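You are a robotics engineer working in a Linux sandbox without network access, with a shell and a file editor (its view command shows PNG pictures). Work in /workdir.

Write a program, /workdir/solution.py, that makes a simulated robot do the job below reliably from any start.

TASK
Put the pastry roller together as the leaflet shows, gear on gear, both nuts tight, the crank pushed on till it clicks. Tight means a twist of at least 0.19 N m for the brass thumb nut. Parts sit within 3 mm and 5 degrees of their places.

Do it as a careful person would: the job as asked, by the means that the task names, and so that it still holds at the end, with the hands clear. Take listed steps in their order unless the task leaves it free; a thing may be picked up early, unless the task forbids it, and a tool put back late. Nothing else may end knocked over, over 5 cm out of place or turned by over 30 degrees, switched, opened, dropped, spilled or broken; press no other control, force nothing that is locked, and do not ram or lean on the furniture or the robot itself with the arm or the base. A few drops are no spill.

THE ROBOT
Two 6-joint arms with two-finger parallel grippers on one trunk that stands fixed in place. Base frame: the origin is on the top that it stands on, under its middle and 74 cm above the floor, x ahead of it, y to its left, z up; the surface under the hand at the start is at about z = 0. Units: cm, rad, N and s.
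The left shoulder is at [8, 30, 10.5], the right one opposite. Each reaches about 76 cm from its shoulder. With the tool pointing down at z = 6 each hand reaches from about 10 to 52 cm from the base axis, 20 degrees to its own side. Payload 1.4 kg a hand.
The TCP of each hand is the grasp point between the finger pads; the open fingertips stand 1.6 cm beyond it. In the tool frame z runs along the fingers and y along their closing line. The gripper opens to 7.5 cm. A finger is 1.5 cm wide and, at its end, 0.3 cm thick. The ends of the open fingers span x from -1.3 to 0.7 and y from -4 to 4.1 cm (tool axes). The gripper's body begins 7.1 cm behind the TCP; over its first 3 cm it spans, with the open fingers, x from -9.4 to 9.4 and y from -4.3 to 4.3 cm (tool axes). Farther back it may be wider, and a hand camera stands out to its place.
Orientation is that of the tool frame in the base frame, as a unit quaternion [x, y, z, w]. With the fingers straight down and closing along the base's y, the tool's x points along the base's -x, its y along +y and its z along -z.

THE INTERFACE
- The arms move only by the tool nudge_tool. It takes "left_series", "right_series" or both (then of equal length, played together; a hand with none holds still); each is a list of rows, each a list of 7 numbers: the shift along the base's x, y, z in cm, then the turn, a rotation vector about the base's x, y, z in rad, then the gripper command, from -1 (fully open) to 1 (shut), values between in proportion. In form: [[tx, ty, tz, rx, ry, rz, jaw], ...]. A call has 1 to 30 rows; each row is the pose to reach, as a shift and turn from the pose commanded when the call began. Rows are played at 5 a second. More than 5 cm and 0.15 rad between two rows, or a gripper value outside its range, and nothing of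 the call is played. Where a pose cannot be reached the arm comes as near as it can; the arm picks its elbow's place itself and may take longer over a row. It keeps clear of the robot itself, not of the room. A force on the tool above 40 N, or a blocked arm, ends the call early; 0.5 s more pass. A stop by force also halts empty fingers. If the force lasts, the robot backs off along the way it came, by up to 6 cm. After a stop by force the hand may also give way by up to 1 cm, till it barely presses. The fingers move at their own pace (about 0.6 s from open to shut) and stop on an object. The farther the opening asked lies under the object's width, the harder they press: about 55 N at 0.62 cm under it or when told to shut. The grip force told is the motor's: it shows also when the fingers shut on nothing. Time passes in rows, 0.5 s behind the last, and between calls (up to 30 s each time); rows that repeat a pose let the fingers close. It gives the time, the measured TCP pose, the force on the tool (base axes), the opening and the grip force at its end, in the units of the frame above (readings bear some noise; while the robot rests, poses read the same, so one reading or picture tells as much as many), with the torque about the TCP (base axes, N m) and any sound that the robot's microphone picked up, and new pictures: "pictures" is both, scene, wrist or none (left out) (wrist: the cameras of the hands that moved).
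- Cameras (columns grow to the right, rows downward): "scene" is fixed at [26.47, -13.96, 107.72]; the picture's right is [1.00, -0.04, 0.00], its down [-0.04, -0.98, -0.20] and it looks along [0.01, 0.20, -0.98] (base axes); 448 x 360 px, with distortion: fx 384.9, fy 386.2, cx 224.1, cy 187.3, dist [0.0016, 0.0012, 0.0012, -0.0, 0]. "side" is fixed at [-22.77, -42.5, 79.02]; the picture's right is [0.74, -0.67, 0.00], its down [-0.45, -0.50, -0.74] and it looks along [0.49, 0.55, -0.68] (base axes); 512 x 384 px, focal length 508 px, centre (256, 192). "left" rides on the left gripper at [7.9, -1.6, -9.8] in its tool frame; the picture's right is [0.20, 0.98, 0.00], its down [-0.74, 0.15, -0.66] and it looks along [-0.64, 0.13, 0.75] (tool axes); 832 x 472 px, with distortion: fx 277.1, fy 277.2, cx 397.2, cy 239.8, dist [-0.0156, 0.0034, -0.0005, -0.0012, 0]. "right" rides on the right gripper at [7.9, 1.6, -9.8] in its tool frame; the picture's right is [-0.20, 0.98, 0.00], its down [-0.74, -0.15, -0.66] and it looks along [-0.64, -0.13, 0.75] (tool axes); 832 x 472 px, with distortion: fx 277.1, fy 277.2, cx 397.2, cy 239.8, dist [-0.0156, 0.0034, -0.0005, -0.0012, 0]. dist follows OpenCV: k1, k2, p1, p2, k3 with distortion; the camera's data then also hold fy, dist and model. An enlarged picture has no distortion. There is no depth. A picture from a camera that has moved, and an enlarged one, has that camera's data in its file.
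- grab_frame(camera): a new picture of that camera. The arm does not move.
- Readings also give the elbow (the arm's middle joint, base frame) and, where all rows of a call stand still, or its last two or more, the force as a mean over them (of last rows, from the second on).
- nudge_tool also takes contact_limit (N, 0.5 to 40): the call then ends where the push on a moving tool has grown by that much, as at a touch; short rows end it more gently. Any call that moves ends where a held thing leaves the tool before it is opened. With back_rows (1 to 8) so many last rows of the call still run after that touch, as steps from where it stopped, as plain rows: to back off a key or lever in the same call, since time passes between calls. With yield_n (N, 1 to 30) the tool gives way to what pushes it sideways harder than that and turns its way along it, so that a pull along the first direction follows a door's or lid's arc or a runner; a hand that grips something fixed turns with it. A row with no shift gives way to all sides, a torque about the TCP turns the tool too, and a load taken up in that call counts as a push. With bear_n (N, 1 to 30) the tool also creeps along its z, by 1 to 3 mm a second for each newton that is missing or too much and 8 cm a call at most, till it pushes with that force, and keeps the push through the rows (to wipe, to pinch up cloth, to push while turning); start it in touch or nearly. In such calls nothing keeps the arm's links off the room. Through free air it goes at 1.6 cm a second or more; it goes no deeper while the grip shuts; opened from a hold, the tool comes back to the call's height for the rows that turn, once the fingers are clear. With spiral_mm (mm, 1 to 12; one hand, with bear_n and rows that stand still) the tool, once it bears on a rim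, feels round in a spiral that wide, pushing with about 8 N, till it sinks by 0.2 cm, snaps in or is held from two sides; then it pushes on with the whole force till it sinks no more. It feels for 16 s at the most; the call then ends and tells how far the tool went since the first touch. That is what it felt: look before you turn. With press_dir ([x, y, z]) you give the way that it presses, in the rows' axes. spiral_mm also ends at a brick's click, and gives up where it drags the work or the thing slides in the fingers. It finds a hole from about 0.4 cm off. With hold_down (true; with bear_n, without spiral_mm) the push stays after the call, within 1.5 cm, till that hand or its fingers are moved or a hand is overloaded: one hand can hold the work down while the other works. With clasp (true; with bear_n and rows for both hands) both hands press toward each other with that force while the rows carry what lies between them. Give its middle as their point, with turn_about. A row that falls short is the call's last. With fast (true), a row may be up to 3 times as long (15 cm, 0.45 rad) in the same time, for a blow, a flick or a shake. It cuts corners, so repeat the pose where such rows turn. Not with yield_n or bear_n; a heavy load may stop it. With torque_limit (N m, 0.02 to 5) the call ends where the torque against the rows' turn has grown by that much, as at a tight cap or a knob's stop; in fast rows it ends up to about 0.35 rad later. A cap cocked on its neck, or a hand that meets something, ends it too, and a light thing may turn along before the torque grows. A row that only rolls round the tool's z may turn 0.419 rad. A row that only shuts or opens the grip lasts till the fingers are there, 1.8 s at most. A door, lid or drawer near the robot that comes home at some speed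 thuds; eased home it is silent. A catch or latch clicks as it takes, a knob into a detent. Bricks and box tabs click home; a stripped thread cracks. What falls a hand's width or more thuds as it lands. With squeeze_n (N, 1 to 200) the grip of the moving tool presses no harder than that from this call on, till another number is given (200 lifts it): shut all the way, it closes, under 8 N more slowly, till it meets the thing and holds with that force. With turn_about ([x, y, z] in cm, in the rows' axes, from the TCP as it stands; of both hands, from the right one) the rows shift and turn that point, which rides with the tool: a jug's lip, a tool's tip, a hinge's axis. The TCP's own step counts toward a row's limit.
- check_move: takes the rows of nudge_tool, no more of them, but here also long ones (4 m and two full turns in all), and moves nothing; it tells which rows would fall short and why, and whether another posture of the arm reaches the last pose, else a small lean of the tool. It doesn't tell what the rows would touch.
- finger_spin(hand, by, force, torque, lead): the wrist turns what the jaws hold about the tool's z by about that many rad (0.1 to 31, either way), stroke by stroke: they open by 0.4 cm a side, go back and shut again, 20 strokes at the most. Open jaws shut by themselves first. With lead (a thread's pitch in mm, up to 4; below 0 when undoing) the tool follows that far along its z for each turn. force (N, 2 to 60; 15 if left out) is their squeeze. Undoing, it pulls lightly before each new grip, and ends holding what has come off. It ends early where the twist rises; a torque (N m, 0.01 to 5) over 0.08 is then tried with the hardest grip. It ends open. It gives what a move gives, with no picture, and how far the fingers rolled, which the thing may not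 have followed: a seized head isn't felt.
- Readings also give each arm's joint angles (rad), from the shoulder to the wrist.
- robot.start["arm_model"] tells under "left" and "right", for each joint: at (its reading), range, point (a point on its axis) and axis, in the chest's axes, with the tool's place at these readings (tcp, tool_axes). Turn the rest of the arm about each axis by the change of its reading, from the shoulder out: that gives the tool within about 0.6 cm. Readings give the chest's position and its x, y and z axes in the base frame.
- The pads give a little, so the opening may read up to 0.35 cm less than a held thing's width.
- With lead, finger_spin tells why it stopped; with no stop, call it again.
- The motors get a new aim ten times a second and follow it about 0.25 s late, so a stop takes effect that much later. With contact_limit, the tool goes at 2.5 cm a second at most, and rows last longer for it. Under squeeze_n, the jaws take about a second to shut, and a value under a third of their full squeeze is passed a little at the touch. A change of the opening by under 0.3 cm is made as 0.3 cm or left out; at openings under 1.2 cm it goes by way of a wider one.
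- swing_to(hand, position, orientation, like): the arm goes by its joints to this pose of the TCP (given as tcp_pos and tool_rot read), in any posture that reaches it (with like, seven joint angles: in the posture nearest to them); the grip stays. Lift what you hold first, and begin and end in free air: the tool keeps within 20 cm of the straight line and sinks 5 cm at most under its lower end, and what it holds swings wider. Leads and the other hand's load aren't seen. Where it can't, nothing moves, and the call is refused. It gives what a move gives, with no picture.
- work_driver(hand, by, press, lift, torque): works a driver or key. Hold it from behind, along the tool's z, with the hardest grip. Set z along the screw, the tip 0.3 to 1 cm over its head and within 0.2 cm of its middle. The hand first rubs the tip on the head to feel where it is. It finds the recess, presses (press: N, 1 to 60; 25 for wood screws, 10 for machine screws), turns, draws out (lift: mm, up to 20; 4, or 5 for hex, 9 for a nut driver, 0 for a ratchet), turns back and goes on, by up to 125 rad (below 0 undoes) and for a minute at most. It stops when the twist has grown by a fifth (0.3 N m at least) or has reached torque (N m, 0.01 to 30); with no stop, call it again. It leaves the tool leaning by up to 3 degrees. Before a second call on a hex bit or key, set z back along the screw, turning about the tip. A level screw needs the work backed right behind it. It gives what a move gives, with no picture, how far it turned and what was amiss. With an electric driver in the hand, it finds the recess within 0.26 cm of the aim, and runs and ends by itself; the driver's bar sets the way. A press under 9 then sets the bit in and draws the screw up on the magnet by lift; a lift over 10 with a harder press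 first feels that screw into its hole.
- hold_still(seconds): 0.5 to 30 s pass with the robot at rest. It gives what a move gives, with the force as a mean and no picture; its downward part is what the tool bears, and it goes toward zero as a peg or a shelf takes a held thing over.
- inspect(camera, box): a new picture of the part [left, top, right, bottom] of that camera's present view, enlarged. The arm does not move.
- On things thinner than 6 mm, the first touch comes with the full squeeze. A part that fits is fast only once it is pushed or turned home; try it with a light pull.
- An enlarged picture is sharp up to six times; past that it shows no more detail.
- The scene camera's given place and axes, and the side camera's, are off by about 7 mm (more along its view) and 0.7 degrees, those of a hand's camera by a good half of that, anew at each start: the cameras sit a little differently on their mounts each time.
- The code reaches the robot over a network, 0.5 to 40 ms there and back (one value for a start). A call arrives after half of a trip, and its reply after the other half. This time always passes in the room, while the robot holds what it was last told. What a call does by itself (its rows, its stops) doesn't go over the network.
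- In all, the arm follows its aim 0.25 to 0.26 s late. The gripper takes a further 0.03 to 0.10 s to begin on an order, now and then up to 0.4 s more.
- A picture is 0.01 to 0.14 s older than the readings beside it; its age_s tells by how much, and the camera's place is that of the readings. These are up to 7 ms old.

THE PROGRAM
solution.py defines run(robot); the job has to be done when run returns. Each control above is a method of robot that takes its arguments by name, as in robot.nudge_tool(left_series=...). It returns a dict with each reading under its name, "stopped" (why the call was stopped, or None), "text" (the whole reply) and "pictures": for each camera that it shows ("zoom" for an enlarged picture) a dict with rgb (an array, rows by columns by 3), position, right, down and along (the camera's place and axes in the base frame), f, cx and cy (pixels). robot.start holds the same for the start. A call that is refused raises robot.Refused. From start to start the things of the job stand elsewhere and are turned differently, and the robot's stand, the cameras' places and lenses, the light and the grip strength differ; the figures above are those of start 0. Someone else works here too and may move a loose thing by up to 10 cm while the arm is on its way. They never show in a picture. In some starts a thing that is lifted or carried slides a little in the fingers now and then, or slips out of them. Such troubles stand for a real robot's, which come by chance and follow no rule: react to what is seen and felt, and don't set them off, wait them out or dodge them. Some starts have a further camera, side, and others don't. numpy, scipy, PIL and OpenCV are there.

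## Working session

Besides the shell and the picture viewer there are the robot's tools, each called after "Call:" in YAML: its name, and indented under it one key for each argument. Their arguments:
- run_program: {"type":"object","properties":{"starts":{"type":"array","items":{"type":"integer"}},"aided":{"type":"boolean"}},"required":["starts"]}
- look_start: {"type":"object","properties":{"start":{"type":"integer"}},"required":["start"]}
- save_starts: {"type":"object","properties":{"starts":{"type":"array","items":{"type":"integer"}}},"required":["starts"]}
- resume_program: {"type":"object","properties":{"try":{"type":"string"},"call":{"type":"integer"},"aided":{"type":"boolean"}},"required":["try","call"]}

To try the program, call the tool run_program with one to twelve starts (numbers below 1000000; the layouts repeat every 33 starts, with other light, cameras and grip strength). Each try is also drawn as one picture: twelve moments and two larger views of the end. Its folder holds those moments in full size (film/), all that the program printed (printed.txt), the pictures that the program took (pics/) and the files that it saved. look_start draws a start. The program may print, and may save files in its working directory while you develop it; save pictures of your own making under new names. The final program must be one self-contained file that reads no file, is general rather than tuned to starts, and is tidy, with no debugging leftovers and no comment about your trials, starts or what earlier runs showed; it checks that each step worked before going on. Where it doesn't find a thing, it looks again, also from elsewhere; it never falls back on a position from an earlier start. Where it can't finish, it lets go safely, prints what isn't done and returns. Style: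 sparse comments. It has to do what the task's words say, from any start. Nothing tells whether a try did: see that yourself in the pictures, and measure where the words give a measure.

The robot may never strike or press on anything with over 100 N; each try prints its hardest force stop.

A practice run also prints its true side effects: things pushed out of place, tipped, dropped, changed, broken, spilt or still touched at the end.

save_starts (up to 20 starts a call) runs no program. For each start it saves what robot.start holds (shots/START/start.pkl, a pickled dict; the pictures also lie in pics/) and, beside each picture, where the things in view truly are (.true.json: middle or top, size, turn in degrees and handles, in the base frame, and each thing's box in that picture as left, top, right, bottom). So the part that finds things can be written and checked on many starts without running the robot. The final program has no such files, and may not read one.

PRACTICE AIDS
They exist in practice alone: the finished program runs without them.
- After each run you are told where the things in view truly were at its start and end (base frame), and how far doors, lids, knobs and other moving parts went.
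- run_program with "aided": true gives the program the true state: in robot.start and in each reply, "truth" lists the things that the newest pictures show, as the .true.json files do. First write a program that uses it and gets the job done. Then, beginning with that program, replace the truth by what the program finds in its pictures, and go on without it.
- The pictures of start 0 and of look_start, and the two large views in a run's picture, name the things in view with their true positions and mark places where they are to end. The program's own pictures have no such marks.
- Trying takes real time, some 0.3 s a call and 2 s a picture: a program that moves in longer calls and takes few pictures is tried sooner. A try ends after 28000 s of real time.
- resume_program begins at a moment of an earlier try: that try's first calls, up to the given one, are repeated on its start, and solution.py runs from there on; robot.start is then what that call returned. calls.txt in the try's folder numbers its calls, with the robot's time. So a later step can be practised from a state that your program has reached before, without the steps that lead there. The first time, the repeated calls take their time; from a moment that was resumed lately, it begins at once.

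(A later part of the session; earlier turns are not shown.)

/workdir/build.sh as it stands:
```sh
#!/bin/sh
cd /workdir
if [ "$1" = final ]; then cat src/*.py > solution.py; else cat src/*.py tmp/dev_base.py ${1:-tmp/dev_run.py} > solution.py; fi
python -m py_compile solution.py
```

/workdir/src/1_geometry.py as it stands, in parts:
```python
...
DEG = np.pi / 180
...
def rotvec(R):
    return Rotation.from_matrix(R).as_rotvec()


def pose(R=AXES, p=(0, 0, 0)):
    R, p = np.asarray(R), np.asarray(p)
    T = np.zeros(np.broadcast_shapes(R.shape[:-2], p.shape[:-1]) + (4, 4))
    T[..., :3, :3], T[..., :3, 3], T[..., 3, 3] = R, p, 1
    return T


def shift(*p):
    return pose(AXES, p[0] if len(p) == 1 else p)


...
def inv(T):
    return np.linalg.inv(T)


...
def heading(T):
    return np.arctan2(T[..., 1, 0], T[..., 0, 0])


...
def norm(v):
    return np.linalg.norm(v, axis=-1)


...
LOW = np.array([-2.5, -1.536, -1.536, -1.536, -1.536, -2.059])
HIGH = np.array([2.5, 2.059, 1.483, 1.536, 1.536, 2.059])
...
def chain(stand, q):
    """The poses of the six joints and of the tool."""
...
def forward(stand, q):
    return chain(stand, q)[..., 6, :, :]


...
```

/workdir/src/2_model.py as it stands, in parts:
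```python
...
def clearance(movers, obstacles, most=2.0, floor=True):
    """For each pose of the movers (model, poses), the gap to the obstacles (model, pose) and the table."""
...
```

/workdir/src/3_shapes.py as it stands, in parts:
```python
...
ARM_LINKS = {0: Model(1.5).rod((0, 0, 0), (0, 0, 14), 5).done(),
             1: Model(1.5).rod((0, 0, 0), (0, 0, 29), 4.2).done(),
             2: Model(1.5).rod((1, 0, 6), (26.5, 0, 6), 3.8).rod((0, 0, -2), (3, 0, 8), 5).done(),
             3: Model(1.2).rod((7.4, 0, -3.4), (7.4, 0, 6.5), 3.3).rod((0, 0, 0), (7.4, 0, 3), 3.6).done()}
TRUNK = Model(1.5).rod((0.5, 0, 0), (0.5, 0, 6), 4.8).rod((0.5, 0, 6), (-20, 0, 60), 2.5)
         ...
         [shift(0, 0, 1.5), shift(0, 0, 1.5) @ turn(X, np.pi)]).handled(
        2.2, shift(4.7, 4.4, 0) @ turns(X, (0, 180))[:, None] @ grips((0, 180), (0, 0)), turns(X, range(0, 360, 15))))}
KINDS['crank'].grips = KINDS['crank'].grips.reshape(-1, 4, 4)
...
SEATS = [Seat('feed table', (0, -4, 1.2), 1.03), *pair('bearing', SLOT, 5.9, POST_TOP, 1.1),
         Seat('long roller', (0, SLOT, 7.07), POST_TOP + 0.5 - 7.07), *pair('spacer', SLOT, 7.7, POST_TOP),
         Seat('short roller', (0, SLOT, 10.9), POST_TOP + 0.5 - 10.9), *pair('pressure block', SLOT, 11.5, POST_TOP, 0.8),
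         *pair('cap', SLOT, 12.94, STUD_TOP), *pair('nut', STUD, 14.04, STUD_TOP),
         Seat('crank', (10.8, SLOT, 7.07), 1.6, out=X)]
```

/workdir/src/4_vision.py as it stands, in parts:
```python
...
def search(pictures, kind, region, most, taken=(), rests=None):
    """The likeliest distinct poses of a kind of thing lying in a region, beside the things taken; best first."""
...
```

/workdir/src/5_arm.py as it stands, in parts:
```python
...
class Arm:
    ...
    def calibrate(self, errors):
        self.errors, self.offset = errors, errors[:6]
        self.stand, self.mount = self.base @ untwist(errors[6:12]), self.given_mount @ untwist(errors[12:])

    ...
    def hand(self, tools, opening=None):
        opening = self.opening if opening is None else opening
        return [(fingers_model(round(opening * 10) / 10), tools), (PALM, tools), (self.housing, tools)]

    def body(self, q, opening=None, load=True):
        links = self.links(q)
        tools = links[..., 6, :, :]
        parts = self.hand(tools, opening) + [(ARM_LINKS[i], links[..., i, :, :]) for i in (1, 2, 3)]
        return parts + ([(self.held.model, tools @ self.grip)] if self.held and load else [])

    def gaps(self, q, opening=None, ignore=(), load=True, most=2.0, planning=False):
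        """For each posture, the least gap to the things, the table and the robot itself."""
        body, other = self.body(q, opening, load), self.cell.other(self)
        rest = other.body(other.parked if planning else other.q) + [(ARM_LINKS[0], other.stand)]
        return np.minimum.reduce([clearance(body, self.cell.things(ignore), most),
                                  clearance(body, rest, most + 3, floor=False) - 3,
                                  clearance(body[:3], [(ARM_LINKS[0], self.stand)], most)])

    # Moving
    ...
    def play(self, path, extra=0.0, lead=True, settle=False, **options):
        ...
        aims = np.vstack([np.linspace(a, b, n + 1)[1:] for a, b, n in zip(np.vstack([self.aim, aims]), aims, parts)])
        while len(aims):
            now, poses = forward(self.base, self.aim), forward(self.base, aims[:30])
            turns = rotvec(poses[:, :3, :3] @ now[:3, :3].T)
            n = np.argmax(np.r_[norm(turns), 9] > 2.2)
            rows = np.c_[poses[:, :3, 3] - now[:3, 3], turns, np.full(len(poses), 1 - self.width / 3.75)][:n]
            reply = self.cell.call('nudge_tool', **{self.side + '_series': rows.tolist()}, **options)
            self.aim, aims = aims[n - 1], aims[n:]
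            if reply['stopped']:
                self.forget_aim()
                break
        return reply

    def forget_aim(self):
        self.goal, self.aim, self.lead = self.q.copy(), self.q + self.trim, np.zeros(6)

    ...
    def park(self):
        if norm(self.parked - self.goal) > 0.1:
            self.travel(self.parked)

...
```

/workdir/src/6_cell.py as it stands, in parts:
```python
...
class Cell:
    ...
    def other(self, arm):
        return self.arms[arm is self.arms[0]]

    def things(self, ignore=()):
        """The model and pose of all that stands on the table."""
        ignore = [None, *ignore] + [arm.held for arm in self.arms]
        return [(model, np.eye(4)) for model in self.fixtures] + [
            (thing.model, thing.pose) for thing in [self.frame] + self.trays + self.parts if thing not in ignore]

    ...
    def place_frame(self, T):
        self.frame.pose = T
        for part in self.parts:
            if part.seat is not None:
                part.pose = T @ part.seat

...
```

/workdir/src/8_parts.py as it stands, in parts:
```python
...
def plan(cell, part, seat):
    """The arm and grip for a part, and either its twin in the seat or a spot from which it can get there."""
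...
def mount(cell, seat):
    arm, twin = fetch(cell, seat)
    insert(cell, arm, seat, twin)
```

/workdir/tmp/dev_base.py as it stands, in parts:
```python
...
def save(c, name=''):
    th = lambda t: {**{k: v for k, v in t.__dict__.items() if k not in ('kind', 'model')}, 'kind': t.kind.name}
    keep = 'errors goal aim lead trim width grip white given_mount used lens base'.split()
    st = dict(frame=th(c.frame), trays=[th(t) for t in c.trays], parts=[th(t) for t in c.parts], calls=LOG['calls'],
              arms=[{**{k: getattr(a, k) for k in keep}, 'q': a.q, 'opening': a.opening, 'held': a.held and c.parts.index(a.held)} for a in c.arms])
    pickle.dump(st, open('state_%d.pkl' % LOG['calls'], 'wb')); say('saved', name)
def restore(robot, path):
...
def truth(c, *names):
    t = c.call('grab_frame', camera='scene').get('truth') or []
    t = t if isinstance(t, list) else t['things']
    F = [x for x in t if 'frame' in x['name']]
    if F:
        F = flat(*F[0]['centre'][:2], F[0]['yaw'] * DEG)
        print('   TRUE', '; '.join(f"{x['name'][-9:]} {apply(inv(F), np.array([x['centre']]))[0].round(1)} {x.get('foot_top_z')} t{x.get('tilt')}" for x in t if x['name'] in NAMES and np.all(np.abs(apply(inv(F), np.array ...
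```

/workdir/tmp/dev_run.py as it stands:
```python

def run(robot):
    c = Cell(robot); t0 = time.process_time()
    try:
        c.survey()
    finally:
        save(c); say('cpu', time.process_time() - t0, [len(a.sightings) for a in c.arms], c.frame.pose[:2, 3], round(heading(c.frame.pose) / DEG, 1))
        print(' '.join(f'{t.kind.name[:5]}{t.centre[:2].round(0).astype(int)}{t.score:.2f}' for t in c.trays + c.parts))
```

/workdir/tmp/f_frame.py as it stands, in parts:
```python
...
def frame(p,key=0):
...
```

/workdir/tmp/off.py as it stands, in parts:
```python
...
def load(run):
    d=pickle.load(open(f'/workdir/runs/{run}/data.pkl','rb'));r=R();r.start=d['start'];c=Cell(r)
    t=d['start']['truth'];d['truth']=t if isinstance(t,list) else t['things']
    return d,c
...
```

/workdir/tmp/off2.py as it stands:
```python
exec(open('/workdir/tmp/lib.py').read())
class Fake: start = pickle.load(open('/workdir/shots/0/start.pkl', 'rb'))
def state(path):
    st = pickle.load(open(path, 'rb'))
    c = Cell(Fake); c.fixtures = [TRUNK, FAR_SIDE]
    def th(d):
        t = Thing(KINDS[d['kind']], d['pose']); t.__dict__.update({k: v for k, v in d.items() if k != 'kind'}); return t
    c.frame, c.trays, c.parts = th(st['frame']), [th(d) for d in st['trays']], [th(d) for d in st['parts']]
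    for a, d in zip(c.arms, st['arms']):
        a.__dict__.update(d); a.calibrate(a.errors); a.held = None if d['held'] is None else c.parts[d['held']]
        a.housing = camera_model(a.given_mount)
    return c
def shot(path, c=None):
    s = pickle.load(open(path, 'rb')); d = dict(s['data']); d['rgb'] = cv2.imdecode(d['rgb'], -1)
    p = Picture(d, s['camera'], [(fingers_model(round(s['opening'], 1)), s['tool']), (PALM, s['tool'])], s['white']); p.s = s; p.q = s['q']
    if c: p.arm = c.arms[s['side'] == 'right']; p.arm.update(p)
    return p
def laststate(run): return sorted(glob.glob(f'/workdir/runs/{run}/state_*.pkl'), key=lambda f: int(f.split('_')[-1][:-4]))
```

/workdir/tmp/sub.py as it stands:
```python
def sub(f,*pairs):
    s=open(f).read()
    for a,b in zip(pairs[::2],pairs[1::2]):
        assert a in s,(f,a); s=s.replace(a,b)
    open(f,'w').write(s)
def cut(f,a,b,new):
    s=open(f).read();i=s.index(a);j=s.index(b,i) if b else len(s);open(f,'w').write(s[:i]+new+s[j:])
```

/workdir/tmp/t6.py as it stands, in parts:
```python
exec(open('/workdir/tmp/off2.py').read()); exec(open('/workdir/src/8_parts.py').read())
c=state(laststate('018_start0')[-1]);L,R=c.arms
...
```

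Call:
resume_program:
  try: "019_start0"
  call: 373
  aided: true

```text
start 0: the program ran to its end; ended at 965 s after 5 calls; force stops 0; side effects: none; picture: runs/020_start0/film.png
truly, at the start (base frame, cm): dough roller frame middle [37.4, 11.5, 7.8], turned -179.0 degrees; brass bearing middle [24.0, 43.4, 1.3], turned -90.0 degrees; brass bearing middle [30.8, 43.4, 1.3], turned -90.0 degrees; spacer block middle [24.0, 37.0, 2.3], turned -90.0 degrees; spacer block middle [30.8, 37.0, 2.3], turned -90.0 degrees; pressure block middle [24.0, 30.6, 1.1], turned -90.0 degrees; pressure block middle [30.8, 30.6, 1.1], turned -90.0 degrees; long-axle roller middle [30.3, -18.1, 2.3], turned 172.0 degrees; short-axle roller middle [23.5, -15.9, 2.3], turned 171.0 degrees; feed table middle [41.5, -14.1, 4.2], turned -98.0 degrees; cheek cap middle [41.5, 43.6, 1.0], turned -90.0 degrees; cheek cap middle [41.5, 37.8, 1.0], turned -90.0 degrees; crank middle [38.8, -26.9, 1.5], turned -8.0 degrees; brass thumb nut middle [38.0, 31.0, 1.2], turned -90.0 degrees; brass thumb nut middle [44.5, 31.0, 1.2], turned -90.0 degrees; grey tray middle [34.5, 37.0, 0.6], turned -90.0 degrees
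truly, at the end (base frame, cm): dough roller frame middle [29.5, 12.1, 7.8], turned 68.0 degrees; brass bearing middle [24.5, 5.0, 7.1], turned -112.0 degrees; brass bearing middle [30.8, 20.7, 7.1], turned -112.0 degrees; spacer block middle [24.0, 37.0, 2.3], turned -90.0 degrees; spacer block middle [30.8, 37.0, 2.3], turned -90.0 degrees; pressure block middle [24.0, 30.6, 1.1], turned -90.0 degrees; pressure block middle [30.8, 30.6, 1.1], turned -90.0 degrees; long-axle roller middle [27.9, 13.4, 7.4], turned -22.0 degrees; short-axle roller middle [23.5, -15.9, 2.3], turned 172.0 degrees; feed table middle [33.3, 10.6, 5.3], turned -112.0 degrees; cheek cap middle [41.5, 43.6, 1.0], turned -90.0 degrees; cheek cap middle [41.5, 37.8, 1.0], turned -90.0 degrees; crank middle [38.8, -26.9, 1.5], turned -8.0 degrees; brass thumb nut middle [38.0, 31.0, 1.2], turned -90.0 degrees; brass thumb nut middle [44.5, 31.0, 1.2], turned -90.0 degrees; grey tray middle [34.5, 37.0, 0.6], turned -90.0 degrees
[374 964s 108]   short 19 964.0 ["left joints allow a turn about the tool's z of: [1.745, -2.793]"] ['stopped', 'text', 'time', 'chest position', 'chest axes', 'truth', 'pictures']
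[375 964s 109] see_lying spacer 0.62 [0.89] [-0.06 -0.03  0.02 -0.01  0.   -0.  ]
[375 964s 109] [ 0.43 -0.46  0.79  0.93 -0.17  0.37] [ 0.44 -0.43  0.94  0.75 -0.18  0.37] [[-0.94 -0.01  0.34 23.45]
 [-0.01  1.    0.   37.36]
 [-0.34 -0.   -0.94  3.68]
 [ 0.    0.    0.    1.  ]]
left hand would fall short: row 5, 6, 7, 8, 9, 10, 11 (row 5: the arm would meet the robot's body; short by 0.5 cm and 0.0 rad; no clear posture reaches the last pose from here; it does with the tool turned by [-0.244, -0.017, -0.087] rad about the base axes)
[376 966s 110]   short 19 1.5 ["left hand out of reach, approached as far as the arm can: row 4 (row 4: the arm would meet the robot's body; short by 1.1 cm and 0.0 rad)", "left joints allow a turn about the tool's z of: [1.745, 0.0]"] ['stopped', 'text', 'time', 'chest position', 'chest axes', 'truth', 'pictures']
time: 965.5
left_tcp_pos: [23.55, 36.56, 5.87]
left_tool_rot: [-0.016, 0.985, -0.022, 0.173]
left_force: [0.4, -0.6, 2.7]
left_wrist_torque: [0.0, 0.07, 0.01]
left_opening: 4.35
left_finger_force: 0.1
left_joint angles: [-0.431, -0.45, 0.0, 2.429, 0.857, 1.393, -0.37]
left_elbow: [-2.61, 26.0, 34.3]
left hand out of reach, approached as far as the arm can: row 4 (row 4: the arm would meet the robot's body; short by 1.1 cm and 0.0 rad)
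right_tcp_pos: [19.01, -50.6, 27.08]
right_tool_rot: [0.464, 0.84, -0.141, 0.243]
right_force: [1.7, -0.7, 2.4]
right_wrist_torque: [-0.01, -0.02, 0.01]
right_opening: 5.15
right_finger_force: 0.0
right_joint angles: [-0.997, -0.304, 0.0, 1.527, 1.349, 1.588, 0.007]
right_elbow: [2.8, -25.11, 35.7]
left joints allow a turn about the tool's z of: [1.745, 0.0]
chest position: [0.01, -0.01, 10.5]
chest axes: [[1.0, 0.0, 0.0], [0.0, 1.0, 0.0], [0.0, 0.0, 1.0]]
[376 966s 110] [ 0.43 -0.45  0.86  0.86 -0.18  0.37] [ 0.44 -0.43  0.94  0.75 -0.18  0.37]
```

```bash
cd /workdir && cat > tmp/x2.py <<'E'
import re
def run(robot):
    c = restore(robot, '/workdir/runs/019_start0/state_373.pkl')
    for a in c.arms: a.park()
    rng = np.random.default_rng(1); out = []
    for arm in c.arms:
        Q = rng.uniform(LOW + .05, HIGH - .05, (400000, 6)); Q[:, 0] *= .7
        T = forward(arm.base, Q)
        r = norm(T[:, :2, 3] - arm.base[:2, 3]); rt = norm(T[:, :2, 3])
        ok = (T[:, 2, 2] < -.55) & (T[:, 2, 3] > 1) & (T[:, 2, 3] < 30) & ((r < 17) | (rt < 16) | (norm(T[:, :2, 3] - c.other(arm).base[:2, 3]) < 18))
        Q = Q[ok]; print(len(Q))
        now = forward(arm.base, arm.aim)
        for q in Q[:250 if arm.side == 'left' else 120]:
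            mid = q.copy(); mid[1:4] = .2, -.1, 1.0
            path = np.vstack([np.linspace(arm.aim, mid, 7)[1:], (mid + (q - mid) * np.linspace(0, 1, 25)[1:, None] ** .5)])
            P = forward(arm.base, path)
            rows = np.c_[P[:, :3, 3] - now[:3, 3], rotvec(P[:, :3, :3] @ now[:3, :3].T), np.zeros(30)]
            try: t = robot.check_move(**{arm.side + '_series': rows.tolist()})['text']
            except robot.Refused as e: t = 'refused ' + str(e)
            out.append((arm.side, path, t))
            if len(out) < 12: print(t)
    pickle.dump((out, [a.q for a in c.arms]), open('self.pkl', 'wb'))
E
./build.sh tmp/x2.py
```

```text
(no output)
```

Call:
resume_program:
  try: "019_start0"
  call: 373

```text
start 0: the program ran to its end; ended at 968 s after 371 calls; force stops 0; side effects: none; picture: runs/021_start0/film.png
truly, at the start (base frame, cm): dough roller frame middle [37.4, 11.5, 7.8], turned -179.0 degrees; brass bearing middle [24.0, 43.4, 1.3], turned -90.0 degrees; brass bearing middle [30.8, 43.4, 1.3], turned -90.0 degrees; spacer block middle [24.0, 37.0, 2.3], turned -90.0 degrees; spacer block middle [30.8, 37.0, 2.3], turned -90.0 degrees; pressure block middle [24.0, 30.6, 1.1], turned -90.0 degrees; pressure block middle [30.8, 30.6, 1.1], turned -90.0 degrees; long-axle roller middle [30.3, -18.1, 2.3], turned 172.0 degrees; short-axle roller middle [23.5, -15.9, 2.3], turned 171.0 degrees; feed table middle [41.5, -14.1, 4.2], turned -98.0 degrees; cheek cap middle [41.5, 43.6, 1.0], turned -90.0 degrees; cheek cap middle [41.5, 37.8, 1.0], turned -90.0 degrees; crank middle [38.8, -26.9, 1.5], turned -8.0 degrees; brass thumb nut middle [38.0, 31.0, 1.2], turned -90.0 degrees; brass thumb nut middle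 [44.5, 31.0, 1.2], turned -90.0 degrees; grey tray middle [34.5, 37.0, 0.6], turned -90.0 degrees
truly, at the end (base frame, cm): dough roller frame middle [29.5, 12.1, 7.8], turned 68.0 degrees; brass bearing middle [24.5, 5.0, 7.1], turned -112.0 degrees; brass bearing middle [30.8, 20.7, 7.1], turned -112.0 degrees; spacer block middle [24.0, 37.0, 2.3], turned -90.0 degrees; spacer block middle [30.8, 37.0, 2.3], turned -90.0 degrees; pressure block middle [24.0, 30.6, 1.1], turned -90.0 degrees; pressure block middle [30.8, 30.6, 1.1], turned -90.0 degrees; long-axle roller middle [27.9, 13.4, 7.4], turned -22.0 degrees; short-axle roller middle [23.5, -15.9, 2.3], turned 172.0 degrees; feed table middle [33.3, 10.6, 5.3], turned -112.0 degrees; cheek cap middle [41.5, 43.6, 1.0], turned -90.0 degrees; cheek cap middle [41.5, 37.8, 1.0], turned -90.0 degrees; crank middle [38.8, -26.9, 1.5], turned -8.0 degrees; brass thumb nut middle [38.0, 31.0, 1.2], turned -90.0 degrees; brass thumb nut middle [44.5, 31.0, 1.2], turned -90.0 degrees; yellow t-shirt middle [21.2, -50.0, 2.2], its own corners (two of the hem, then the upper outer ends) [[16.1, -52.3, 0.3], [21.6, -49.4, 0.2], [24.4, -56.2, 0.1], [16.8, -38.5, 0.2]], the middle of its top edge [25.7, -46.5, 0.2], 22% lying open
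6505
left hand would fall short: row 21, 22, 23, 24, 25, 26, 27, 28, 29, 30 (row 21: the arm would meet the robot's body; short by 0.9 cm and 0.0 rad; no clear posture reaches the last pose from here)
left hand would fall short: row 5, 16, 17, 18, 19, 20, 21, 22, 23, 24, 25, 26, 27, 28, 29, 30 (row 5: joint 4 at its end (1 is at the shoulder); short by 13.1 cm and 4.503 rad; no clear posture reaches the last pose from here; it does with the tool turned by [0.052, 0.524, 0.07] rad about the base axes)
left hand would fall short: row 24, 25, 26, 27, 28, 29, 30 (row 24: the arm would meet the robot's body; short by 0.6 cm and 0.0 rad; no clear posture reaches the last pose from here)
every row is in reach
left hand would fall short: row 22, 23, 24, 25, 26, 27, 28, 29, 30 (row 22: the arm would meet the robot's body; short by 0.8 cm and 0.017 rad; no clear posture reaches the last pose from here)
left hand would fall short: row 23, 24, 25, 26, 27, 28, 29, 30 (row 23: the arm would meet the robot's body; short by 0.9 cm and 0.017 rad; no clear posture reaches the last pose from here)
every row is in reach
left hand would fall short: row 30 (row 30: the arm would meet the robot's body; short by 0.6 cm and 0.0 rad; no clear posture reaches the last pose from here; it does with the tool turned by [-0.244, -0.035, -0.105] rad about the base axes)
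left hand would fall short: row 16, 17, 18, 19, 20, 21, 22, 23, 24, 25, 26, 27, 28, 29, 30 (row 16: the arm would meet the robot's body; short by 0.8 cm and 0.017 rad; no clear posture reaches the last pose from here)
left hand would fall short: row 26, 27, 28, 29, 30 (row 26: the arm would meet the robot's body; short by 0.8 cm and 0.0 rad; no clear posture reaches the last pose from here)
every row is in reach
6602
```

```bash
cd /workdir && cat > tmp/t7.py <<'E'
exec(open('/workdir/tmp/off2.py').read())
import re, collections
out, qs = pickle.load(open('runs/021_start0/self.pkl', 'rb'))
c = state('runs/019_start0/state_373.pkl')
for a in c.arms: a.calibrate(np.zeros(18))
print(collections.Counter(re.sub(r'[\d.]+', '', (re.search(r'\(row \d+: ([^;]*)', t) or [0, t[:30]])[1]) for s, p, t in out))
rows = []
for side, path, t in out:
    m = re.search(r"\(row (\d+): the arm would meet the robot's body; short by ([\d.]+) cm", t)
    if not m: continue
    arm = c.arms[side == 'right']; i = int(m[1]) - 1
    if i < 7: continue
    P = forward(arm.base, path)
    d = norm(P[i, :3, 3] - P[i - 1, :3, 3])
    k = i - float(m[2]) / d   # where it starts to bind
    q = np.array([np.interp(k, np.arange(30), j) for j in path.T])
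    L = chain(arm.base, q[None]); hand = arm.hand(L[:, 6], 4.0)
    obs = {'base': (ARM_LINKS[0], arm.base), 'l1': (ARM_LINKS[1], L[0, 1]), 'trunk': (TRUNK, np.eye(4)), 'ob': (ARM_LINKS[0], c.other(arm).base)}
    g = {(n, o): clearance([h], [ob], 9, False)[0] for n, h in zip(('fing', 'palm', 'cam'), hand) for o, ob in obs.items()}
    key = min(g, key=g.get)
    cam = (L[0, 6] @ arm.given_mount)[:3, 3]
    rows.append((key, g[key], side, q, L[0, 6, :3, 3] - arm.base[:3, 3], cam - arm.base[:3, 3]))
for key in sorted(set(r[0] for r in rows)):
    print(key, np.sort([r[1] for r in rows if r[0] == key]).round(1))
for r in rows:
    if r[1] > 3: print(r)
pickle.dump(rows, open('tmp/selfrows.pkl', 'wb'))
E
OMP_NUM_THREADS=1 python tmp/t7.py
```

```text
Counter({"the arm would meet the robot's body": 173, 'every row is in reach': 144, 'joint  at its end ( is at the shoulder)': 44, 'the arm would meet the other arm': 7, 'the arm is stretched': 2})
('cam', 'base') [-0.8 -0.5 -0.5 -0.4 -0.4 -0.4 -0.3 -0.2 -0.1  0.3  0.4  0.5  1.   1.8]
('cam', 'l1') [-1.3 -1.3 -1.2 -1.2 -1.1 -1.1 -1.  -1.  -1.  -1.  -1.  -0.9 -0.8 -0.7 -0.7 -0.6 -0.4 -0.3 -0.3 -0.3 -0.3 -0.2 -0.2 -0.2 -0.2 -0.2 -0.2 -0.2 -0.2 -0.2 -0.1 -0.1 -0.1 -0.1 -0.1 -0.1 -0.1 -0.  -0.
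  0.   0.1  0.3  0.3  0.3  0.6]
('cam', 'trunk') [-0.9 -0.3 -0.3 -0.2 -0.   0.1  2.3  2.6]
('fing', 'base') [-0.4 -0.2 -0.1 -0.   0.   0.1  0.3  0.3  0.4  0.4  0.4  0.5  0.5  0.5  0.5  0.6  0.6  0.7  0.7  0.8  0.8  0.9  1.   1.1  1.5  1.6]
('fing', 'l1') [0.2 0.2 0.3 0.6 0.7 0.8 0.8 0.8 0.8 0.8 1.  1.  1.  1.1 1.1 1.2 1.2 1.2 1.4 2.9]
('fing', 'trunk') [-0.6 -0.2 -0.1  0.3  0.4  0.4  0.5  0.5  0.5  0.5  0.6  0.6  0.6  0.6  0.7  0.7  0.7  0.9  1.   1.1  1.1  1.5  1.5  2.   2.   2.2  3.3  3.5]
('palm', 'base') [-0.7 -0.3 -0.1 -0.1 -0.1  0.1  0.5  0.7  0.7  0.8  0.8  0.9  1.3  1.4  1.8]
('palm', 'l1') [0.4 0.9 0.9 1.7]
('palm', 'trunk') [-0.3  0.5]
(('fing', 'trunk'), np.float64(3.2964831784683604), 'left', array([ 1.621, -0.051,  0.634,  1.316, -0.02 , -0.423]), array([ 1.487, 12.969,  6.958]), array([ 6.019, 10.181, 18.43 ]))
(('fing', 'trunk'), np.float64(3.510305191383754), 'left', array([-1.549,  0.501, -0.124,  0.857,  0.122, -1.144]), array([ -0.939, -46.059,   6.592]), array([ -9.94 , -41.557,  14.251]))
```

```bash
cd /workdir && python - <<'E'
exec(open('tmp/sub.py').read())
sub('src/5_arm.py', """        return np.minimum.reduce([clearance(body, self.cell.things(ignore), most),
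                                  clearance(body, rest, most + 3, floor=False) - 3,
                                  clearance(body[:3], [(ARM_LINKS[0], self.stand)], most)])
""", """        folded = [(model, inv(body[3][1]) @ tools) for model, tools in body[:3]]
        return np.minimum.reduce([
            clearance(body, self.cell.things(ignore), most),
            clearance(body, rest, most + 3, floor=False) - 3,
            clearance(body[:3], [(ARM_LINKS[0], self.stand), (TRUNK, np.eye(4))], most + 2, floor=False) - 2,
            clearance(folded, [(ARM_LINKS[1], np.eye(4))], most + 1.5, floor=False) - 1.5])
""", """            if reply['stopped']:
                self.forget_aim()
""", """            if 'out of reach' in reply['text']:
                reply['stopped'] = reply['stopped'] or 'out of reach'
            if reply['stopped']:
                self.forget_aim()
""")
sub('src/3_shapes.py', "2.2, shift(4.7", "2.2, shift(4.7")
E
cat > tmp/x1.py <<'E'

def run(robot):
    c = restore(robot, '/workdir/runs/019_start0/state_373.pkl')
    try:
        for seat in SEATS[4:11]:
            mount(c, seat); save(c)
    finally:
        for a in c.arms: a.held or a.park()
        truth(c); save(c)
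E
cat > tmp/t8.py <<'E'
exec(open('/workdir/tmp/off2.py').read())
c = state('runs/019_start0/state_373.pkl')
a=c.arms[0]
print(a.gaps(np.array([[0.43,-0.45,0.86,0.86,-0.18,0.37]]),4.2,c.parts))
for seat in SEATS[4:13]:
    part = next(part for part in c.parts if part.kind is seat.kind and part.seat is None)
    arm, grip, twin, spot = plan(c, part, seat)
    print(part.kind.name, arm.side, grip[:3, 3], grip[:3, 2], rotvec(twin[:3, :3]) / DEG, spot is not None and (spot[:2, 3], heading(spot) / DEG))
    part.seat=seat.pose@twin; c.place_frame(c.frame.pose)
E
./build.sh tmp/x1.py; OMP_NUM_THREADS=1 python tmp/t8.py
```

```text
[-1.309]Traceback (most recent call last):
  File "/workdir/tmp/t8.py", line 7, in <module>
    arm, grip, twin, spot = plan(c, part, seat)
                            ^^^^
NameError: name 'plan' is not defined
```

```bash
cd /workdir && cat tmp/lib.py tmp/t6.py | head -60
```

```text
import pickle,sys,os,time,glob
for f in sorted(glob.glob('/workdir/src/[1-6]_*.py')): exec(compile(open(f).read(),f,'exec'))
np.set_printoptions(precision=3,suppress=True,linewidth=200)
Model.halo=getattr(Model,'halo',.05)
def draw(p,items,k=1,im=None,gamma=.75):
    if im is None: im=cv2.resize((255*np.clip(p.rgb/230,0,1)**gamma).astype(np.uint8),None,fx=k,fy=k,interpolation=cv2.INTER_CUBIC if k>1 else cv2.INTER_AREA)
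    for n,(m,T) in enumerate(items):
        P,t=p.visible(m,T)
        for e in(-.25,0,.25):
            for u,v in p.project(apply(inv(p.camera)@T,P+e*m.spacing*t))*k:
                if 0<=u<im.shape[1]-1 and 0<=v<im.shape[0]-1: im[int(v),int(u)]=[(255,0,255),(0,80,255)][n%2 if len(items)==2 else 0]
    return im
def sheet(ims,cols,name='/workdir/tmp/a.png',w=None):
    if w: ims=[cv2.resize(i,(w,int(i.shape[0]*w/i.shape[1])),interpolation=cv2.INTER_AREA) for i in ims]
    h=max(i.shape[0] for i in ims);w=max(i.shape[1] for i in ims)
    ims=[np.pad(i,((0,h-i.shape[0]),(0,w-i.shape[1]),(0,0))) for i in ims];ims+=[ims[0]*0]*(-len(ims)%cols)
    cv2.imwrite(name,np.vstack([np.hstack(ims[k:k+cols]) for k in range(0,len(ims),cols)])[...,::-1])
def bundle(views,build,par,free,reaches,prior=.3):
    """views: dicts(pics,T,spread[,prior]); build(par,view)->Model"""
    par0=dict(par);nv=len(views)
    for reach in reaches:
        rows=[];cache={}
        for vi,v in enumerate(views):
            v.setdefault('prior',v['T'].copy())
            for p in v['pics']:
                key=getattr(p,'key',0)
                if key not in cache: cache[key]=(build(par,key),[build({**par,k:par[k]+1e-6},key) for k in free])
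                m,ms=cache[key];T=v['T'];eye=(inv(T)@p.camera)[:3,3]
                e=edge_equations(p,m,T,reach)
                if e is None: continue
                allp,_=outline(m.edges,eye);P,_=p.visible(m,T)
                from scipy.spatial import cKDTree
                D=[]
                for m2 in ms:
                    q,_=outline(m2.edges,eye);d,i=cKDTree(q).query(P);dp=(q[i]-P)/1e-6;dp[d>1e-4]=0;D.append(np.sum(dp*e[0][:,:3],1))
                J=np.zeros((len(P),6*nv+len(free)));J[:,6*vi:6*vi+6]=e[0]
                if free: J[:,6*nv:]=np.array(D).T
                rows.append((J,e[1],e[2]))
        J,r,c=map(np.concatenate,zip(*rows));B=np.zeros((J.shape[1],)*2);off=np.zeros(J.shape[1])
        for vi,v in enumerate(views): B[6*vi:6*vi+6,6*vi:6*vi+6]=np.linalg.inv(v['spread']);off[6*vi:6*vi+6]=twist(inv(v['prior'])@v['T'])
        for j,k in enumerate(free): B[6*nv+j,6*nv+j]=1/prior**2;off[6*nv+j]=par[k]-par0[k]
        x=np.zeros(len(off))
        for width in(6,4,3,2,2,2):
            w=c/(1+((r-J@x)/width)**2)**2;H=J.T*w@J+B;x=np.linalg.solve(H,J.T*w@r-B@off)
        for vi,v in enumerate(views): v['T']=v['T']@untwist(x[6*vi:6*vi+6])
        for j,k in enumerate(free): par[k]+=x[6*nv+j]
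    sd=np.sqrt(np.diag(np.linalg.inv(H)))[6*nv:]
    print('med',np.median(np.abs(r[c>0])).round(2),'found',(w.sum()/c.sum()).round(2),' '.join(f'{k}={par[k]:.3f}±{s:.3f}' for k,s in zip(free,sd)))
exec(open('/workdir/tmp/off2.py').read()); exec(open('/workdir/src/8_parts.py').read())
c=state(laststate('018_start0')[-1]);L,R=c.arms
for a in c.arms: a.errors[8] += .3; a.calibrate(a.errors)
for t in [c.frame] + c.trays + c.parts: t.pose = shift(0, 0, .3) @ t.pose
for seat in SEATS[3:]:
    part=[p for p in c.parts if p.kind is seat.kind and p.seat is None][0]
    for i in range(4):
        t0=time.time()
        try: arm,grip,twin,spot=plan(c,part,seat)
        except Failed as e: print(e);break
        print(part.kind.name, arm.side, grip[:3, 3], grip[:3, 2], rotvec(twin[:3, :3]) / DEG, spot is not None and (spot[:2, 3], round(heading(spot) / DEG)),round(time.time()-t0,1))
        if spot is None: break
```

```bash
cd /workdir && sed -i "s#src/\[1-6\]_\*.py#src/[1-9]*.py#" tmp/lib.py && echo "def say(*a): print(*a)" >> tmp/lib.py && OMP_NUM_THREADS=1 python tmp/t8.py
```

```text
[-1.309]
spacer left [0.  0.3 3.3] [-0. -0. -1.] [0. 0. 0.] (array([16.148, 19.458]), np.float64(89.53738114973245))
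spacer left [0.    0.474 3.285] [-0.    -0.174 -0.985] [0. 0. 0.] False
short roller left [-2.974  0.     0.585] [ 0.174  0.    -0.985] [-10.   0.   0.] False
pressure block left [0.    0.374 2.235] [-0.    -0.174 -0.985] [0. 0. 0.] False
pressure block left [0.    0.026 2.235] [ 0.     0.174 -0.985] [0. 0. 0.] (array([12.987,  3.139]), np.float64(17.53909316181187))
cap left [0.    0.542 1.89 ] [-0.    -0.342 -0.94 ] [0. 0. 0.] False
cap left [0.    0.542 1.89 ] [-0.    -0.342 -0.94 ] [0. 0. 0.] False
nut left [0.    0.359 1.966] [-0.    -0.259 -0.966] [  0.   0. -15.] False
nut left [-0.    -0.359  1.966] [ 0.     0.259 -0.966] [  0.   0. 180.] False
```

Call:
resume_program:
  try: "019_start0"
  call: 373
  aided: true

```text
start 0: the program ran to its end; ended at 1304 s after 155 calls; force stops 0; side effects: none; picture: runs/022_start0/film.png
truly, at the start (base frame, cm): dough roller frame middle [37.4, 11.5, 7.8], turned -179.0 degrees; brass bearing middle [24.0, 43.4, 1.3], turned -90.0 degrees; brass bearing middle [30.8, 43.4, 1.3], turned -90.0 degrees; spacer block middle [24.0, 37.0, 2.3], turned -90.0 degrees; spacer block middle [30.8, 37.0, 2.3], turned -90.0 degrees; pressure block middle [24.0, 30.6, 1.1], turned -90.0 degrees; pressure block middle [30.8, 30.6, 1.1], turned -90.0 degrees; long-axle roller middle [30.3, -18.1, 2.3], turned 172.0 degrees; short-axle roller middle [23.5, -15.9, 2.3], turned 171.0 degrees; feed table middle [41.5, -14.1, 4.2], turned -98.0 degrees; cheek cap middle [41.5, 43.6, 1.0], turned -90.0 degrees; cheek cap middle [41.5, 37.8, 1.0], turned -90.0 degrees; crank middle [38.8, -26.9, 1.5], turned -8.0 degrees; brass thumb nut middle [38.0, 31.0, 1.2], turned -90.0 degrees; brass thumb nut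 middle [44.5, 31.0, 1.2], turned -90.0 degrees; grey tray middle [34.5, 37.0, 0.6], turned -90.0 degrees
truly, at the end (base frame, cm): dough roller frame middle [29.5, 12.1, 7.8], turned 68.0 degrees; brass bearing middle [24.5, 4.9, 7.1], turned -112.0 degrees; brass bearing middle [30.8, 20.7, 7.1], turned -112.0 degrees; spacer block middle [24.5, 4.9, 9.9], turned -112.0 degrees; spacer block middle [30.8, 20.8, 9.9], turned -112.0 degrees; pressure block middle [30.9, 20.7, 12.5], turned -112.0 degrees; pressure block middle [24.5, 4.9, 12.5], turned -112.0 degrees; long-axle roller middle [27.9, 13.4, 7.4], turned -22.0 degrees; short-axle roller middle [27.4, 12.2, 11.2], turned -22.0 degrees; feed table middle [33.3, 10.6, 5.3], turned -112.0 degrees; cheek cap middle [30.8, 20.8, 13.8], turned -111.0 degrees; cheek cap middle [24.4, 5.0, 13.8], turned -112.0 degrees; crank middle [38.7, -26.9, 1.5], turned -8.0 degrees; brass thumb nut middle [38.0, 31.0, 1.2], turned -90.0 degrees; brass thumb nut middle [44.5, 31.0, 1.2], turned -90.0 degrees; yellow t-shirt middle [21.2, -50.0, 2.2], its own corners (two of the hem, then the upper outer ends) [[16.1, -52.3, 0.3], [21.6, -49.4, 0.2], [24.4, -56.2, 0.1], [16.8, -38.5, 0.2]], the middle of its top edge [25.7, -46.5, 0.2], 22% lying open
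 -1.08]
[501 1249s 434] before [ 0.06 -0.02  3.04  0.05 -0.01  0.27]
[502 1251s 437] after [-0.05 -0.07  2.01 -0.25  0.25  0.09]
[503 1252s 440] seated 0.0 [-0.08 -0.15 -0.03 -0.36  0.23  0.09] [2.4, -1.4, 1.9]
[506 1256s 444] saved 
[506 1256s 444] FETCH cap left [0.   0.54 1.89] [-0.   -0.34 -0.94] [0. 0. 0.] False cpu 0.0
[508 1259s 448] see_lying cap 0.82 [1.03] [ 0.03 -0.02 -0.07  0.01 -0.    0.  ]
[509 1264s 452]     learn [-0.18  0.05  0.05] [-1.72  6.17 -6.32  0.37 -3.12  2.09] [0. 0. 0. 0. 0. 0.]
[510 1267s 455]     learn [0.2  0.01 0.06] [ 0.48 -1.9   4.22  2.16  3.37 -2.42] [-1.37  4.94 -5.06  0.29 -2.5   1.67]
[511 1270s 459]     learn [0.08 0.04 0.03] [-1.18 -0.65  1.56  1.6   2.88 -2.3 ] [-1.13  3.99 -2.95  1.37 -0.81  0.46]
[512 1271s 460] gripped 1.73 [ 0.09 -0.    0.03]
[513 1271s 461] see_held 0.78 [-0.03 -0.08 -0.02 -0.32  0.16 -0.17]
[514 1273s 464] weight 1.8573928675044398
[515 1279s 472]     learn [-0.16 -0.01 -0.34] [  0.97   0.26 -12.66   3.64   0.71   3.99] [0. 0. 0. 0. 0. 0.]
[516 1279s 473] see_held 0.7 [ 0.02 -0.07 -0.04 -0.29  0.03  0.02]
[516 1279s 473] see_frame 0.4 [-0.08 -0.01  0.05 -0.04 -0.32  0.22]
[517 1283s 479]     learn [0.11 0.11 0.01] [-5.94 -4.45  4.65 -2.18  1.59 -3.09] [  0.78   0.21 -10.13   2.91   0.57   3.19]
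[518 1283s 479] see_held 0.73 [-0.01  0.02  0.01  0.04  0.08 -0.02]
[518 1283s 479] see_frame 0.39 [ 0.05 -0.03 -0.01  0.   -0.25  0.7 ]
[519 1287s 484]     learn [-0.12 -0.07 -0.12] [ 2.5  -0.66 -3.34 -1.2   1.96  0.13] [-3.98 -3.35 -6.41  1.17  1.84  0.72]
[520 1290s 489]     learn [0.   0.05 0.03] [ 0.    0.12  1.14 -1.3  -2.44 -0.95] [-1.97 -3.88 -9.09  0.21  3.41  0.82]
[521 1293s 494]     learn [ 0.04 -0.    0.03] [-0.1  -1.48  2.35 -0.48 -0.77  1.23] [-1.97 -3.82 -8.52 -0.44  2.19  0.35]
[521 1293s 494] before [ 0.01 -0.04  2.99  0.   -0.02  0.09]
[522 1295s 496] after [ 0.02 -0.    2.03  0.11  0.    0.08]
[523 1297s 500] seated 0.0 [-0.02 -0.   -0.05 -0.12  0.05 -0.04] [3.3, -0.6, 1.3]
[526 1300s 504] saved 
   TRUE s bearing [-8.5  1.9  7.1] [6.2, 8.0] t0; s bearing [8.5 2.  7.1] [6.2, 8.0] t0; cer block [-8.5  1.9  9.9] [8.0, 11.8] t0; cer block [8.6 2.1 9.9] [8.0, 11.8] t0; ure block [ 8.5  1.9 12.5] [11.8, 13.3] t0; ure block [-8.5  1.9 12.5] [11.8, 13.3] t0; le roller [0.6 2.  7.4] [5.3, 9.5] t90; le roller [-0.7  2.  11.2] [9.1, 13.3] t90; eed table [ 0.  -4.1  5.3] [1.5, 9.0] t0; cheek cap [ 8.6  2.1 13.8] [13.3, 14.4] t0; cheek cap [-8.5  2.1 13.8] [13.3, 14.4] t0
[528 1304s 508] saved
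```

```bash
cd /workdir && grep -v "learn" runs/022_start0/printed.txt | cut -c1-200; ls runs/022_start0
```

```text
[373 0s 2] FETCH spacer left [0.  0.3 3.3] [-0. -0. -1.] [0. 0. 0.] (array([16.15, 19.46]), np.float64(89.53738114973245)) cpu 1.4
[375 965s 8] see_lying spacer 0.65 [0.87] [-0.04  0.01 -0.02 -0.    0.    0.  ]
[377 971s 15] gripped 2.62 [-0.06 -0.01 -0.08]
[378 971s 15] see_held 0.6 [-0.04 -0.04 -0.03  0.41  0.18  0.  ]
[379 973s 19] weight 0.598190120555658
[382 986s 40] laid [ 0.14 -0.15  0.21]
[384 989s 43] FETCH spacer left [0.   0.64 3.24] [-0.   -0.34 -0.94] [0. 0. 0.] False cpu 0.0
[386 991s 45] see_lying spacer 0.68 [0.94] [-0.17 -0.11  0.06 -0.   -0.    0.  ]
[389 1000s 54] gripped 2.62 [ 0.05 -0.06  0.03]
[390 1000s 55] see_held 0.6 [-0.02 -0.   -0.04  0.46  0.17  0.98]
[391 1002s 58] weight 0.913297620607169
[393 1008s 69] see_held 0.65 [-0.   -0.06 -0.03 -0.07  0.35 -0.58]
[393 1008s 69] see_frame 0.47 [ 0.03 -0.04  0.   -0.06 -0.05 -0.17]
[395 1012s 77] see_held 0.59 [-0.02  0.04  0.02 -0.    0.02 -0.31]
[395 1012s 77] see_frame 0.53 [-0.02 -0.09 -0.15 -0.02 -0.08 -0.04]
[398 1022s 93] before [-0.07 -0.07  5.52 -0.22  0.03  0.04]
[399 1024s 96] after [ 0.02  0.09  4.48  0.28 -0.21  0.07]
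[400 1026s 102] seated 0.0 [-0.1   0.1   0.13 -0.13  0.14 -0.1 ] [1.2, -2.0, 3.0]
[403 1030s 106] saved 
[403 1030s 106] FETCH spacer left [0.   0.47 3.28] [-0.   -0.17 -0.98] [0. 0. 0.] False cpu 0.0
[405 1034s 111] see_lying spacer 0.68 [0.86] [-0.03 -0.01 -0.05 -0.    0.01  0.  ]
[407 1039s 117] gripped 2.62 [-0.11 -0.06 -0.05]
[408 1039s 118] see_held 0.65 [-0.03 -0.02  0.02  0.33 -0.    0.39]
[409 1041s 121] weight 1.2731830213082729
[412 1049s 134] see_held 0.64 [ 0.01 -0.1  -0.06 -0.37  0.24 -0.24]
[412 1049s 134] see_frame 0.45 [-0.04  0.13  0.08 -0.03 -0.06 -0.01]
[414 1053s 143] see_held 0.59 [-0.01  0.02  0.01  0.25 -0.01 -0.11]
[414 1053s 143] see_frame 0.49 [-0.03  0.07  0.09 -0.04 -0.08  0.28]
[417 1063s 163] before [-0.   -0.03  5.52 -0.22  0.16  0.18]
[418 1065s 167] after [-0.01 -0.03  4.61 -0.18 -0.09 -0.02]
[419 1067s 175] seated 0.0 [ 0.08 -0.09 -0.01 -0.27 -0.21  0.1 ] [4.0, -1.9, 4.1]
[422 1071s 180] saved 
[422 1071s 180] FETCH short roller left [-2.97  0.    0.58] [ 0.17  0.   -0.98] [-10.   0.   0.] False cpu 0.1
[424 1075s 185] see_lying short roller 0.48 [0.85] [-0.   -0.16 -0.27  0.    0.01  0.02]
[428 1087s 197] gripped 3.55 [ 0.1  -0.17  0.05]
[429 1087s 198] see_held 0.35 [ 0.12 -0.03  0.07  0.04 -0.82 -0.07]
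[430 1089s 201] weight 2.236096976315099
[433 1103s 220] see_held 0.46 [-0.03  0.04  0.03 -0.04  0.11  0.23]
[433 1103s 220] see_frame 0.52 [ 0.11 -0.02  0.02  0.05  0.13 -0.09]
[435 1106s 227] see_held 0.53 [-0.02 -0.01  0.01  0.01  0.09 -0.04]
[435 1106s 227] see_frame 0.5 [ 0.03 -0.   -0.03  0.06  0.09  0.09]
[436 1110s 231] before [ 0.02 -0.01  2.73  0.09  0.07 -0.15]
[437 1112s 234] after [-0.05 -0.01  1.83  0.14  0.04  0.17]
[438 1113s 237] seated 0.0 [-0.09 -0.03 -0.01 -0.11  0.06  0.06] [2.0, -1.8, 0.3]
[441 1116s 241] saved 
[441 1116s 241] FETCH pressure block left [0.   0.37 2.23] [-0.   -0.17 -0.98] [0. 0. 0.] False cpu 0.0
[443 1122s 247] see_lying pressure block 0.72 [0.87] [-0.04 -0.03  0.01 -0.   -0.   -0.  ]
[445 1128s 253] gripped 2.62 [-0.09 -0.02 -0.04]
[446 1128s 254] see_held 0.68 [-0.04 -0.03 -0.01 -0.52  0.13 -0.06]
[447 1130s 257] weight 1.577045133691892
[450 1138s 269] see_held 0.68 [ 0.02 -0.06 -0.04 -0.34 -0.37  0.41]
[450 1138s 270] see_frame 0.47 [-0.03  0.   -0.01  0.29  0.08 -0.25]
[452 1142s 277] see_held 0.65 [-0.    0.01  0.    0.25 -0.02 -0.02]
[452 1142s 277] see_frame 0.43 [-0.05 -0.02  0.   -0.22  0.16 -0.15]
[453 1146s 282] before [ 0.02  0.02  1.62  0.28 -0.17  0.12]
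[454 1147s 286] after [-0.05  0.04  0.9  -0.02  0.11 -0.03]
[455 1148s 289] seated 0.8 [-0.03  0.01  0.75 -0.01  0.11 -0.03] [2.4, -2.6, 0.9]
[458 1151s 293] saved 
[458 1151s 294] FETCH pressure block left [0.   0.03 2.23] [ 0.    0.17 -0.98] [0. 0. 0.] (array([12.99,  3.14]), np.float64(17.53909316181187)) cpu 1.5
[460 1157s 300] see_lying pressure block 0.66 [0.8] [-0.08  0.12  0.04  0.    0.   -0.  ]
[462 1162s 307] gripped 2.62 [-0.12  0.01 -0.08]
[463 1162s 307] see_held 0.75 [-0.02 -0.05 -0.05 -0.31 -0.14 -0.04]
[464 1164s 310] weight 0.34609312353649996
[467 1179s 333] laid [ 0.04 -0.11  0.21]
[469 1182s 336] FETCH pressure block left [0.   0.37 2.23] [-0.   -0.17 -0.98] [0. 0. 0.] False cpu 0.0
[471 1184s 339] see_lying pressure block 0.74 [0.86] [-0.07 -0.19  0.12 -0.    0.   -0.  ]
[474 1193s 347] gripped 2.62 [-0.    0.09 -0.09]
[475 1193s 348] see_held 0.76 [-0.03 -0.05 -0.08 -0.22 -0.03  0.1 ]
[476 1194s 351] weight 1.654127991456715
[479 1203s 365] see_held 0.7 [ 0.01 -0.04 -0.03 -0.2  -0.11  0.12]
[479 1203s 365] see_frame 0.42 [-0.01  0.04  0.02 -0.01 -0.07 -0.07]
[481 1208s 372] see_held 0.66 [-0.01  0.02  0.01  0.1  -0.05  0.  ]
[481 1208s 372] see_frame 0.4 [-0.01  0.06  0.12 -0.01  0.07  0.06]
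[481 1208s 372] before [-0.02  0.02  1.53  0.47 -0.03  0.2 ]
[482 1209s 375] after [-0.03 -0.03  0.77 -0.   -0.02  0.07]
[483 1210s 377] seated 0.6857142857142857 [ 0.02  0.01  0.44  0.01 -0.01  0.21] [3.2, -1.6, 1.8]
[486 1213s 382] saved 
[486 1213s 382] FETCH cap left [0.   0.54 1.89] [-0.   -0.34 -0.94] [0. 0. 0.] False cpu 0.0
[488 1216s 386] see_lying cap 0.78 [1.01] [ 0.03 -0.02 -0.03  0.01 -0.    0.  ]
[491 1225s 395] gripped 1.73 [-0.03 -0.    0.01]
[492 1225s 396] see_held 0.69 [ 0.02 -0.31 -0.12 -1.4   0.36 -0.13]
[493 1226s 399] weight 2.2291767876936603
[496 1235s 412] see_held 0.64 [-0.01  0.07  0.07  0.26 -0.24  0.33]
[496 1235s 412] see_frame 0.44 [-0.02  0.01 -0.03  0.12 -0.03 -0.13]
[498 1239s 419] see_held 0.69 [-0.02  0.06  0.03  0.27 -0.01  0.  ]
[498 1239s 419] see_frame 0.52 [0.01 0.02 0.09 0.03 0.32 0.14]
[501 1249s 434] before [ 0.06 -0.02  3.04  0.05 -0.01  0.27]
[502 1251s 437] after [-0.05 -0.07  2.01 -0.25  0.25  0.09]
[503 1252s 440] seated 0.0 [-0.08 -0.15 -0.03 -0.36  0.23  0.09] [2.4, -1.4, 1.9]
[506 1256s 444] saved 
[506 1256s 444] FETCH cap left [0.   0.54 1.89] [-0.   -0.34 -0.94] [0. 0. 0.] False cpu 0.0
[508 1259s 448] see_lying cap 0.82 [1.03] [ 0.03 -0.02 -0.07  0.01 -0.    0.  ]
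[512 1271s 460] gripped 1.73 [ 0.09 -0.    0.03]
[513 1271s 461] see_held 0.78 [-0.03 -0.08 -0.02 -0.32  0.16 -0.17]
[514 1273s 464] weight 1.8573928675044398
[516 1279s 473] see_held 0.7 [ 0.02 -0.07 -0.04 -0.29  0.03  0.02]
[516 1279s 473] see_frame 0.4 [-0.08 -0.01  0.05 -0.04 -0.32  0.22]
[518 1283s 479] see_held 0.73 [-0.01  0.02  0.01  0.04  0.08 -0.02]
[518 1283s 479] see_frame 0.39 [ 0.05 -0.03 -0.01  0.   -0.25  0.7 ]
[521 1293s 494] before [ 0.01 -0.04  2.99  0.   -0.02  0.09]
[522 1295s 496] after [ 0.02 -0.    2.03  0.11  0.    0.08]
[523 1297s 500] seated 0.0 [-0.02 -0.   -0.05 -0.12  0.05 -0.04] [3.3, -0.6, 1.3]
[526 1300s 504] saved 
   TRUE s bearing [-8.5  1.9  7.1] [6.2, 8.0] t0; s bearing [8.5 2.  7.1] [6.2, 8.0] t0; cer block [-8.5  1.9  9.9] [8.0, 11.8] t0; cer block [8.6 2.1 9.9] [8.0, 11.8] t0; ure block [ 8.5  1.9 12.5] [
[528 1304s 508] saved 
calls.txt
film
film.png
pics
printed.txt
shots
solution.py
state_403.pkl
state_422.pkl
state_441.pkl
state_458.pkl
state_486.pkl
state_506.pkl
state_526.pkl
state_528.pkl
```

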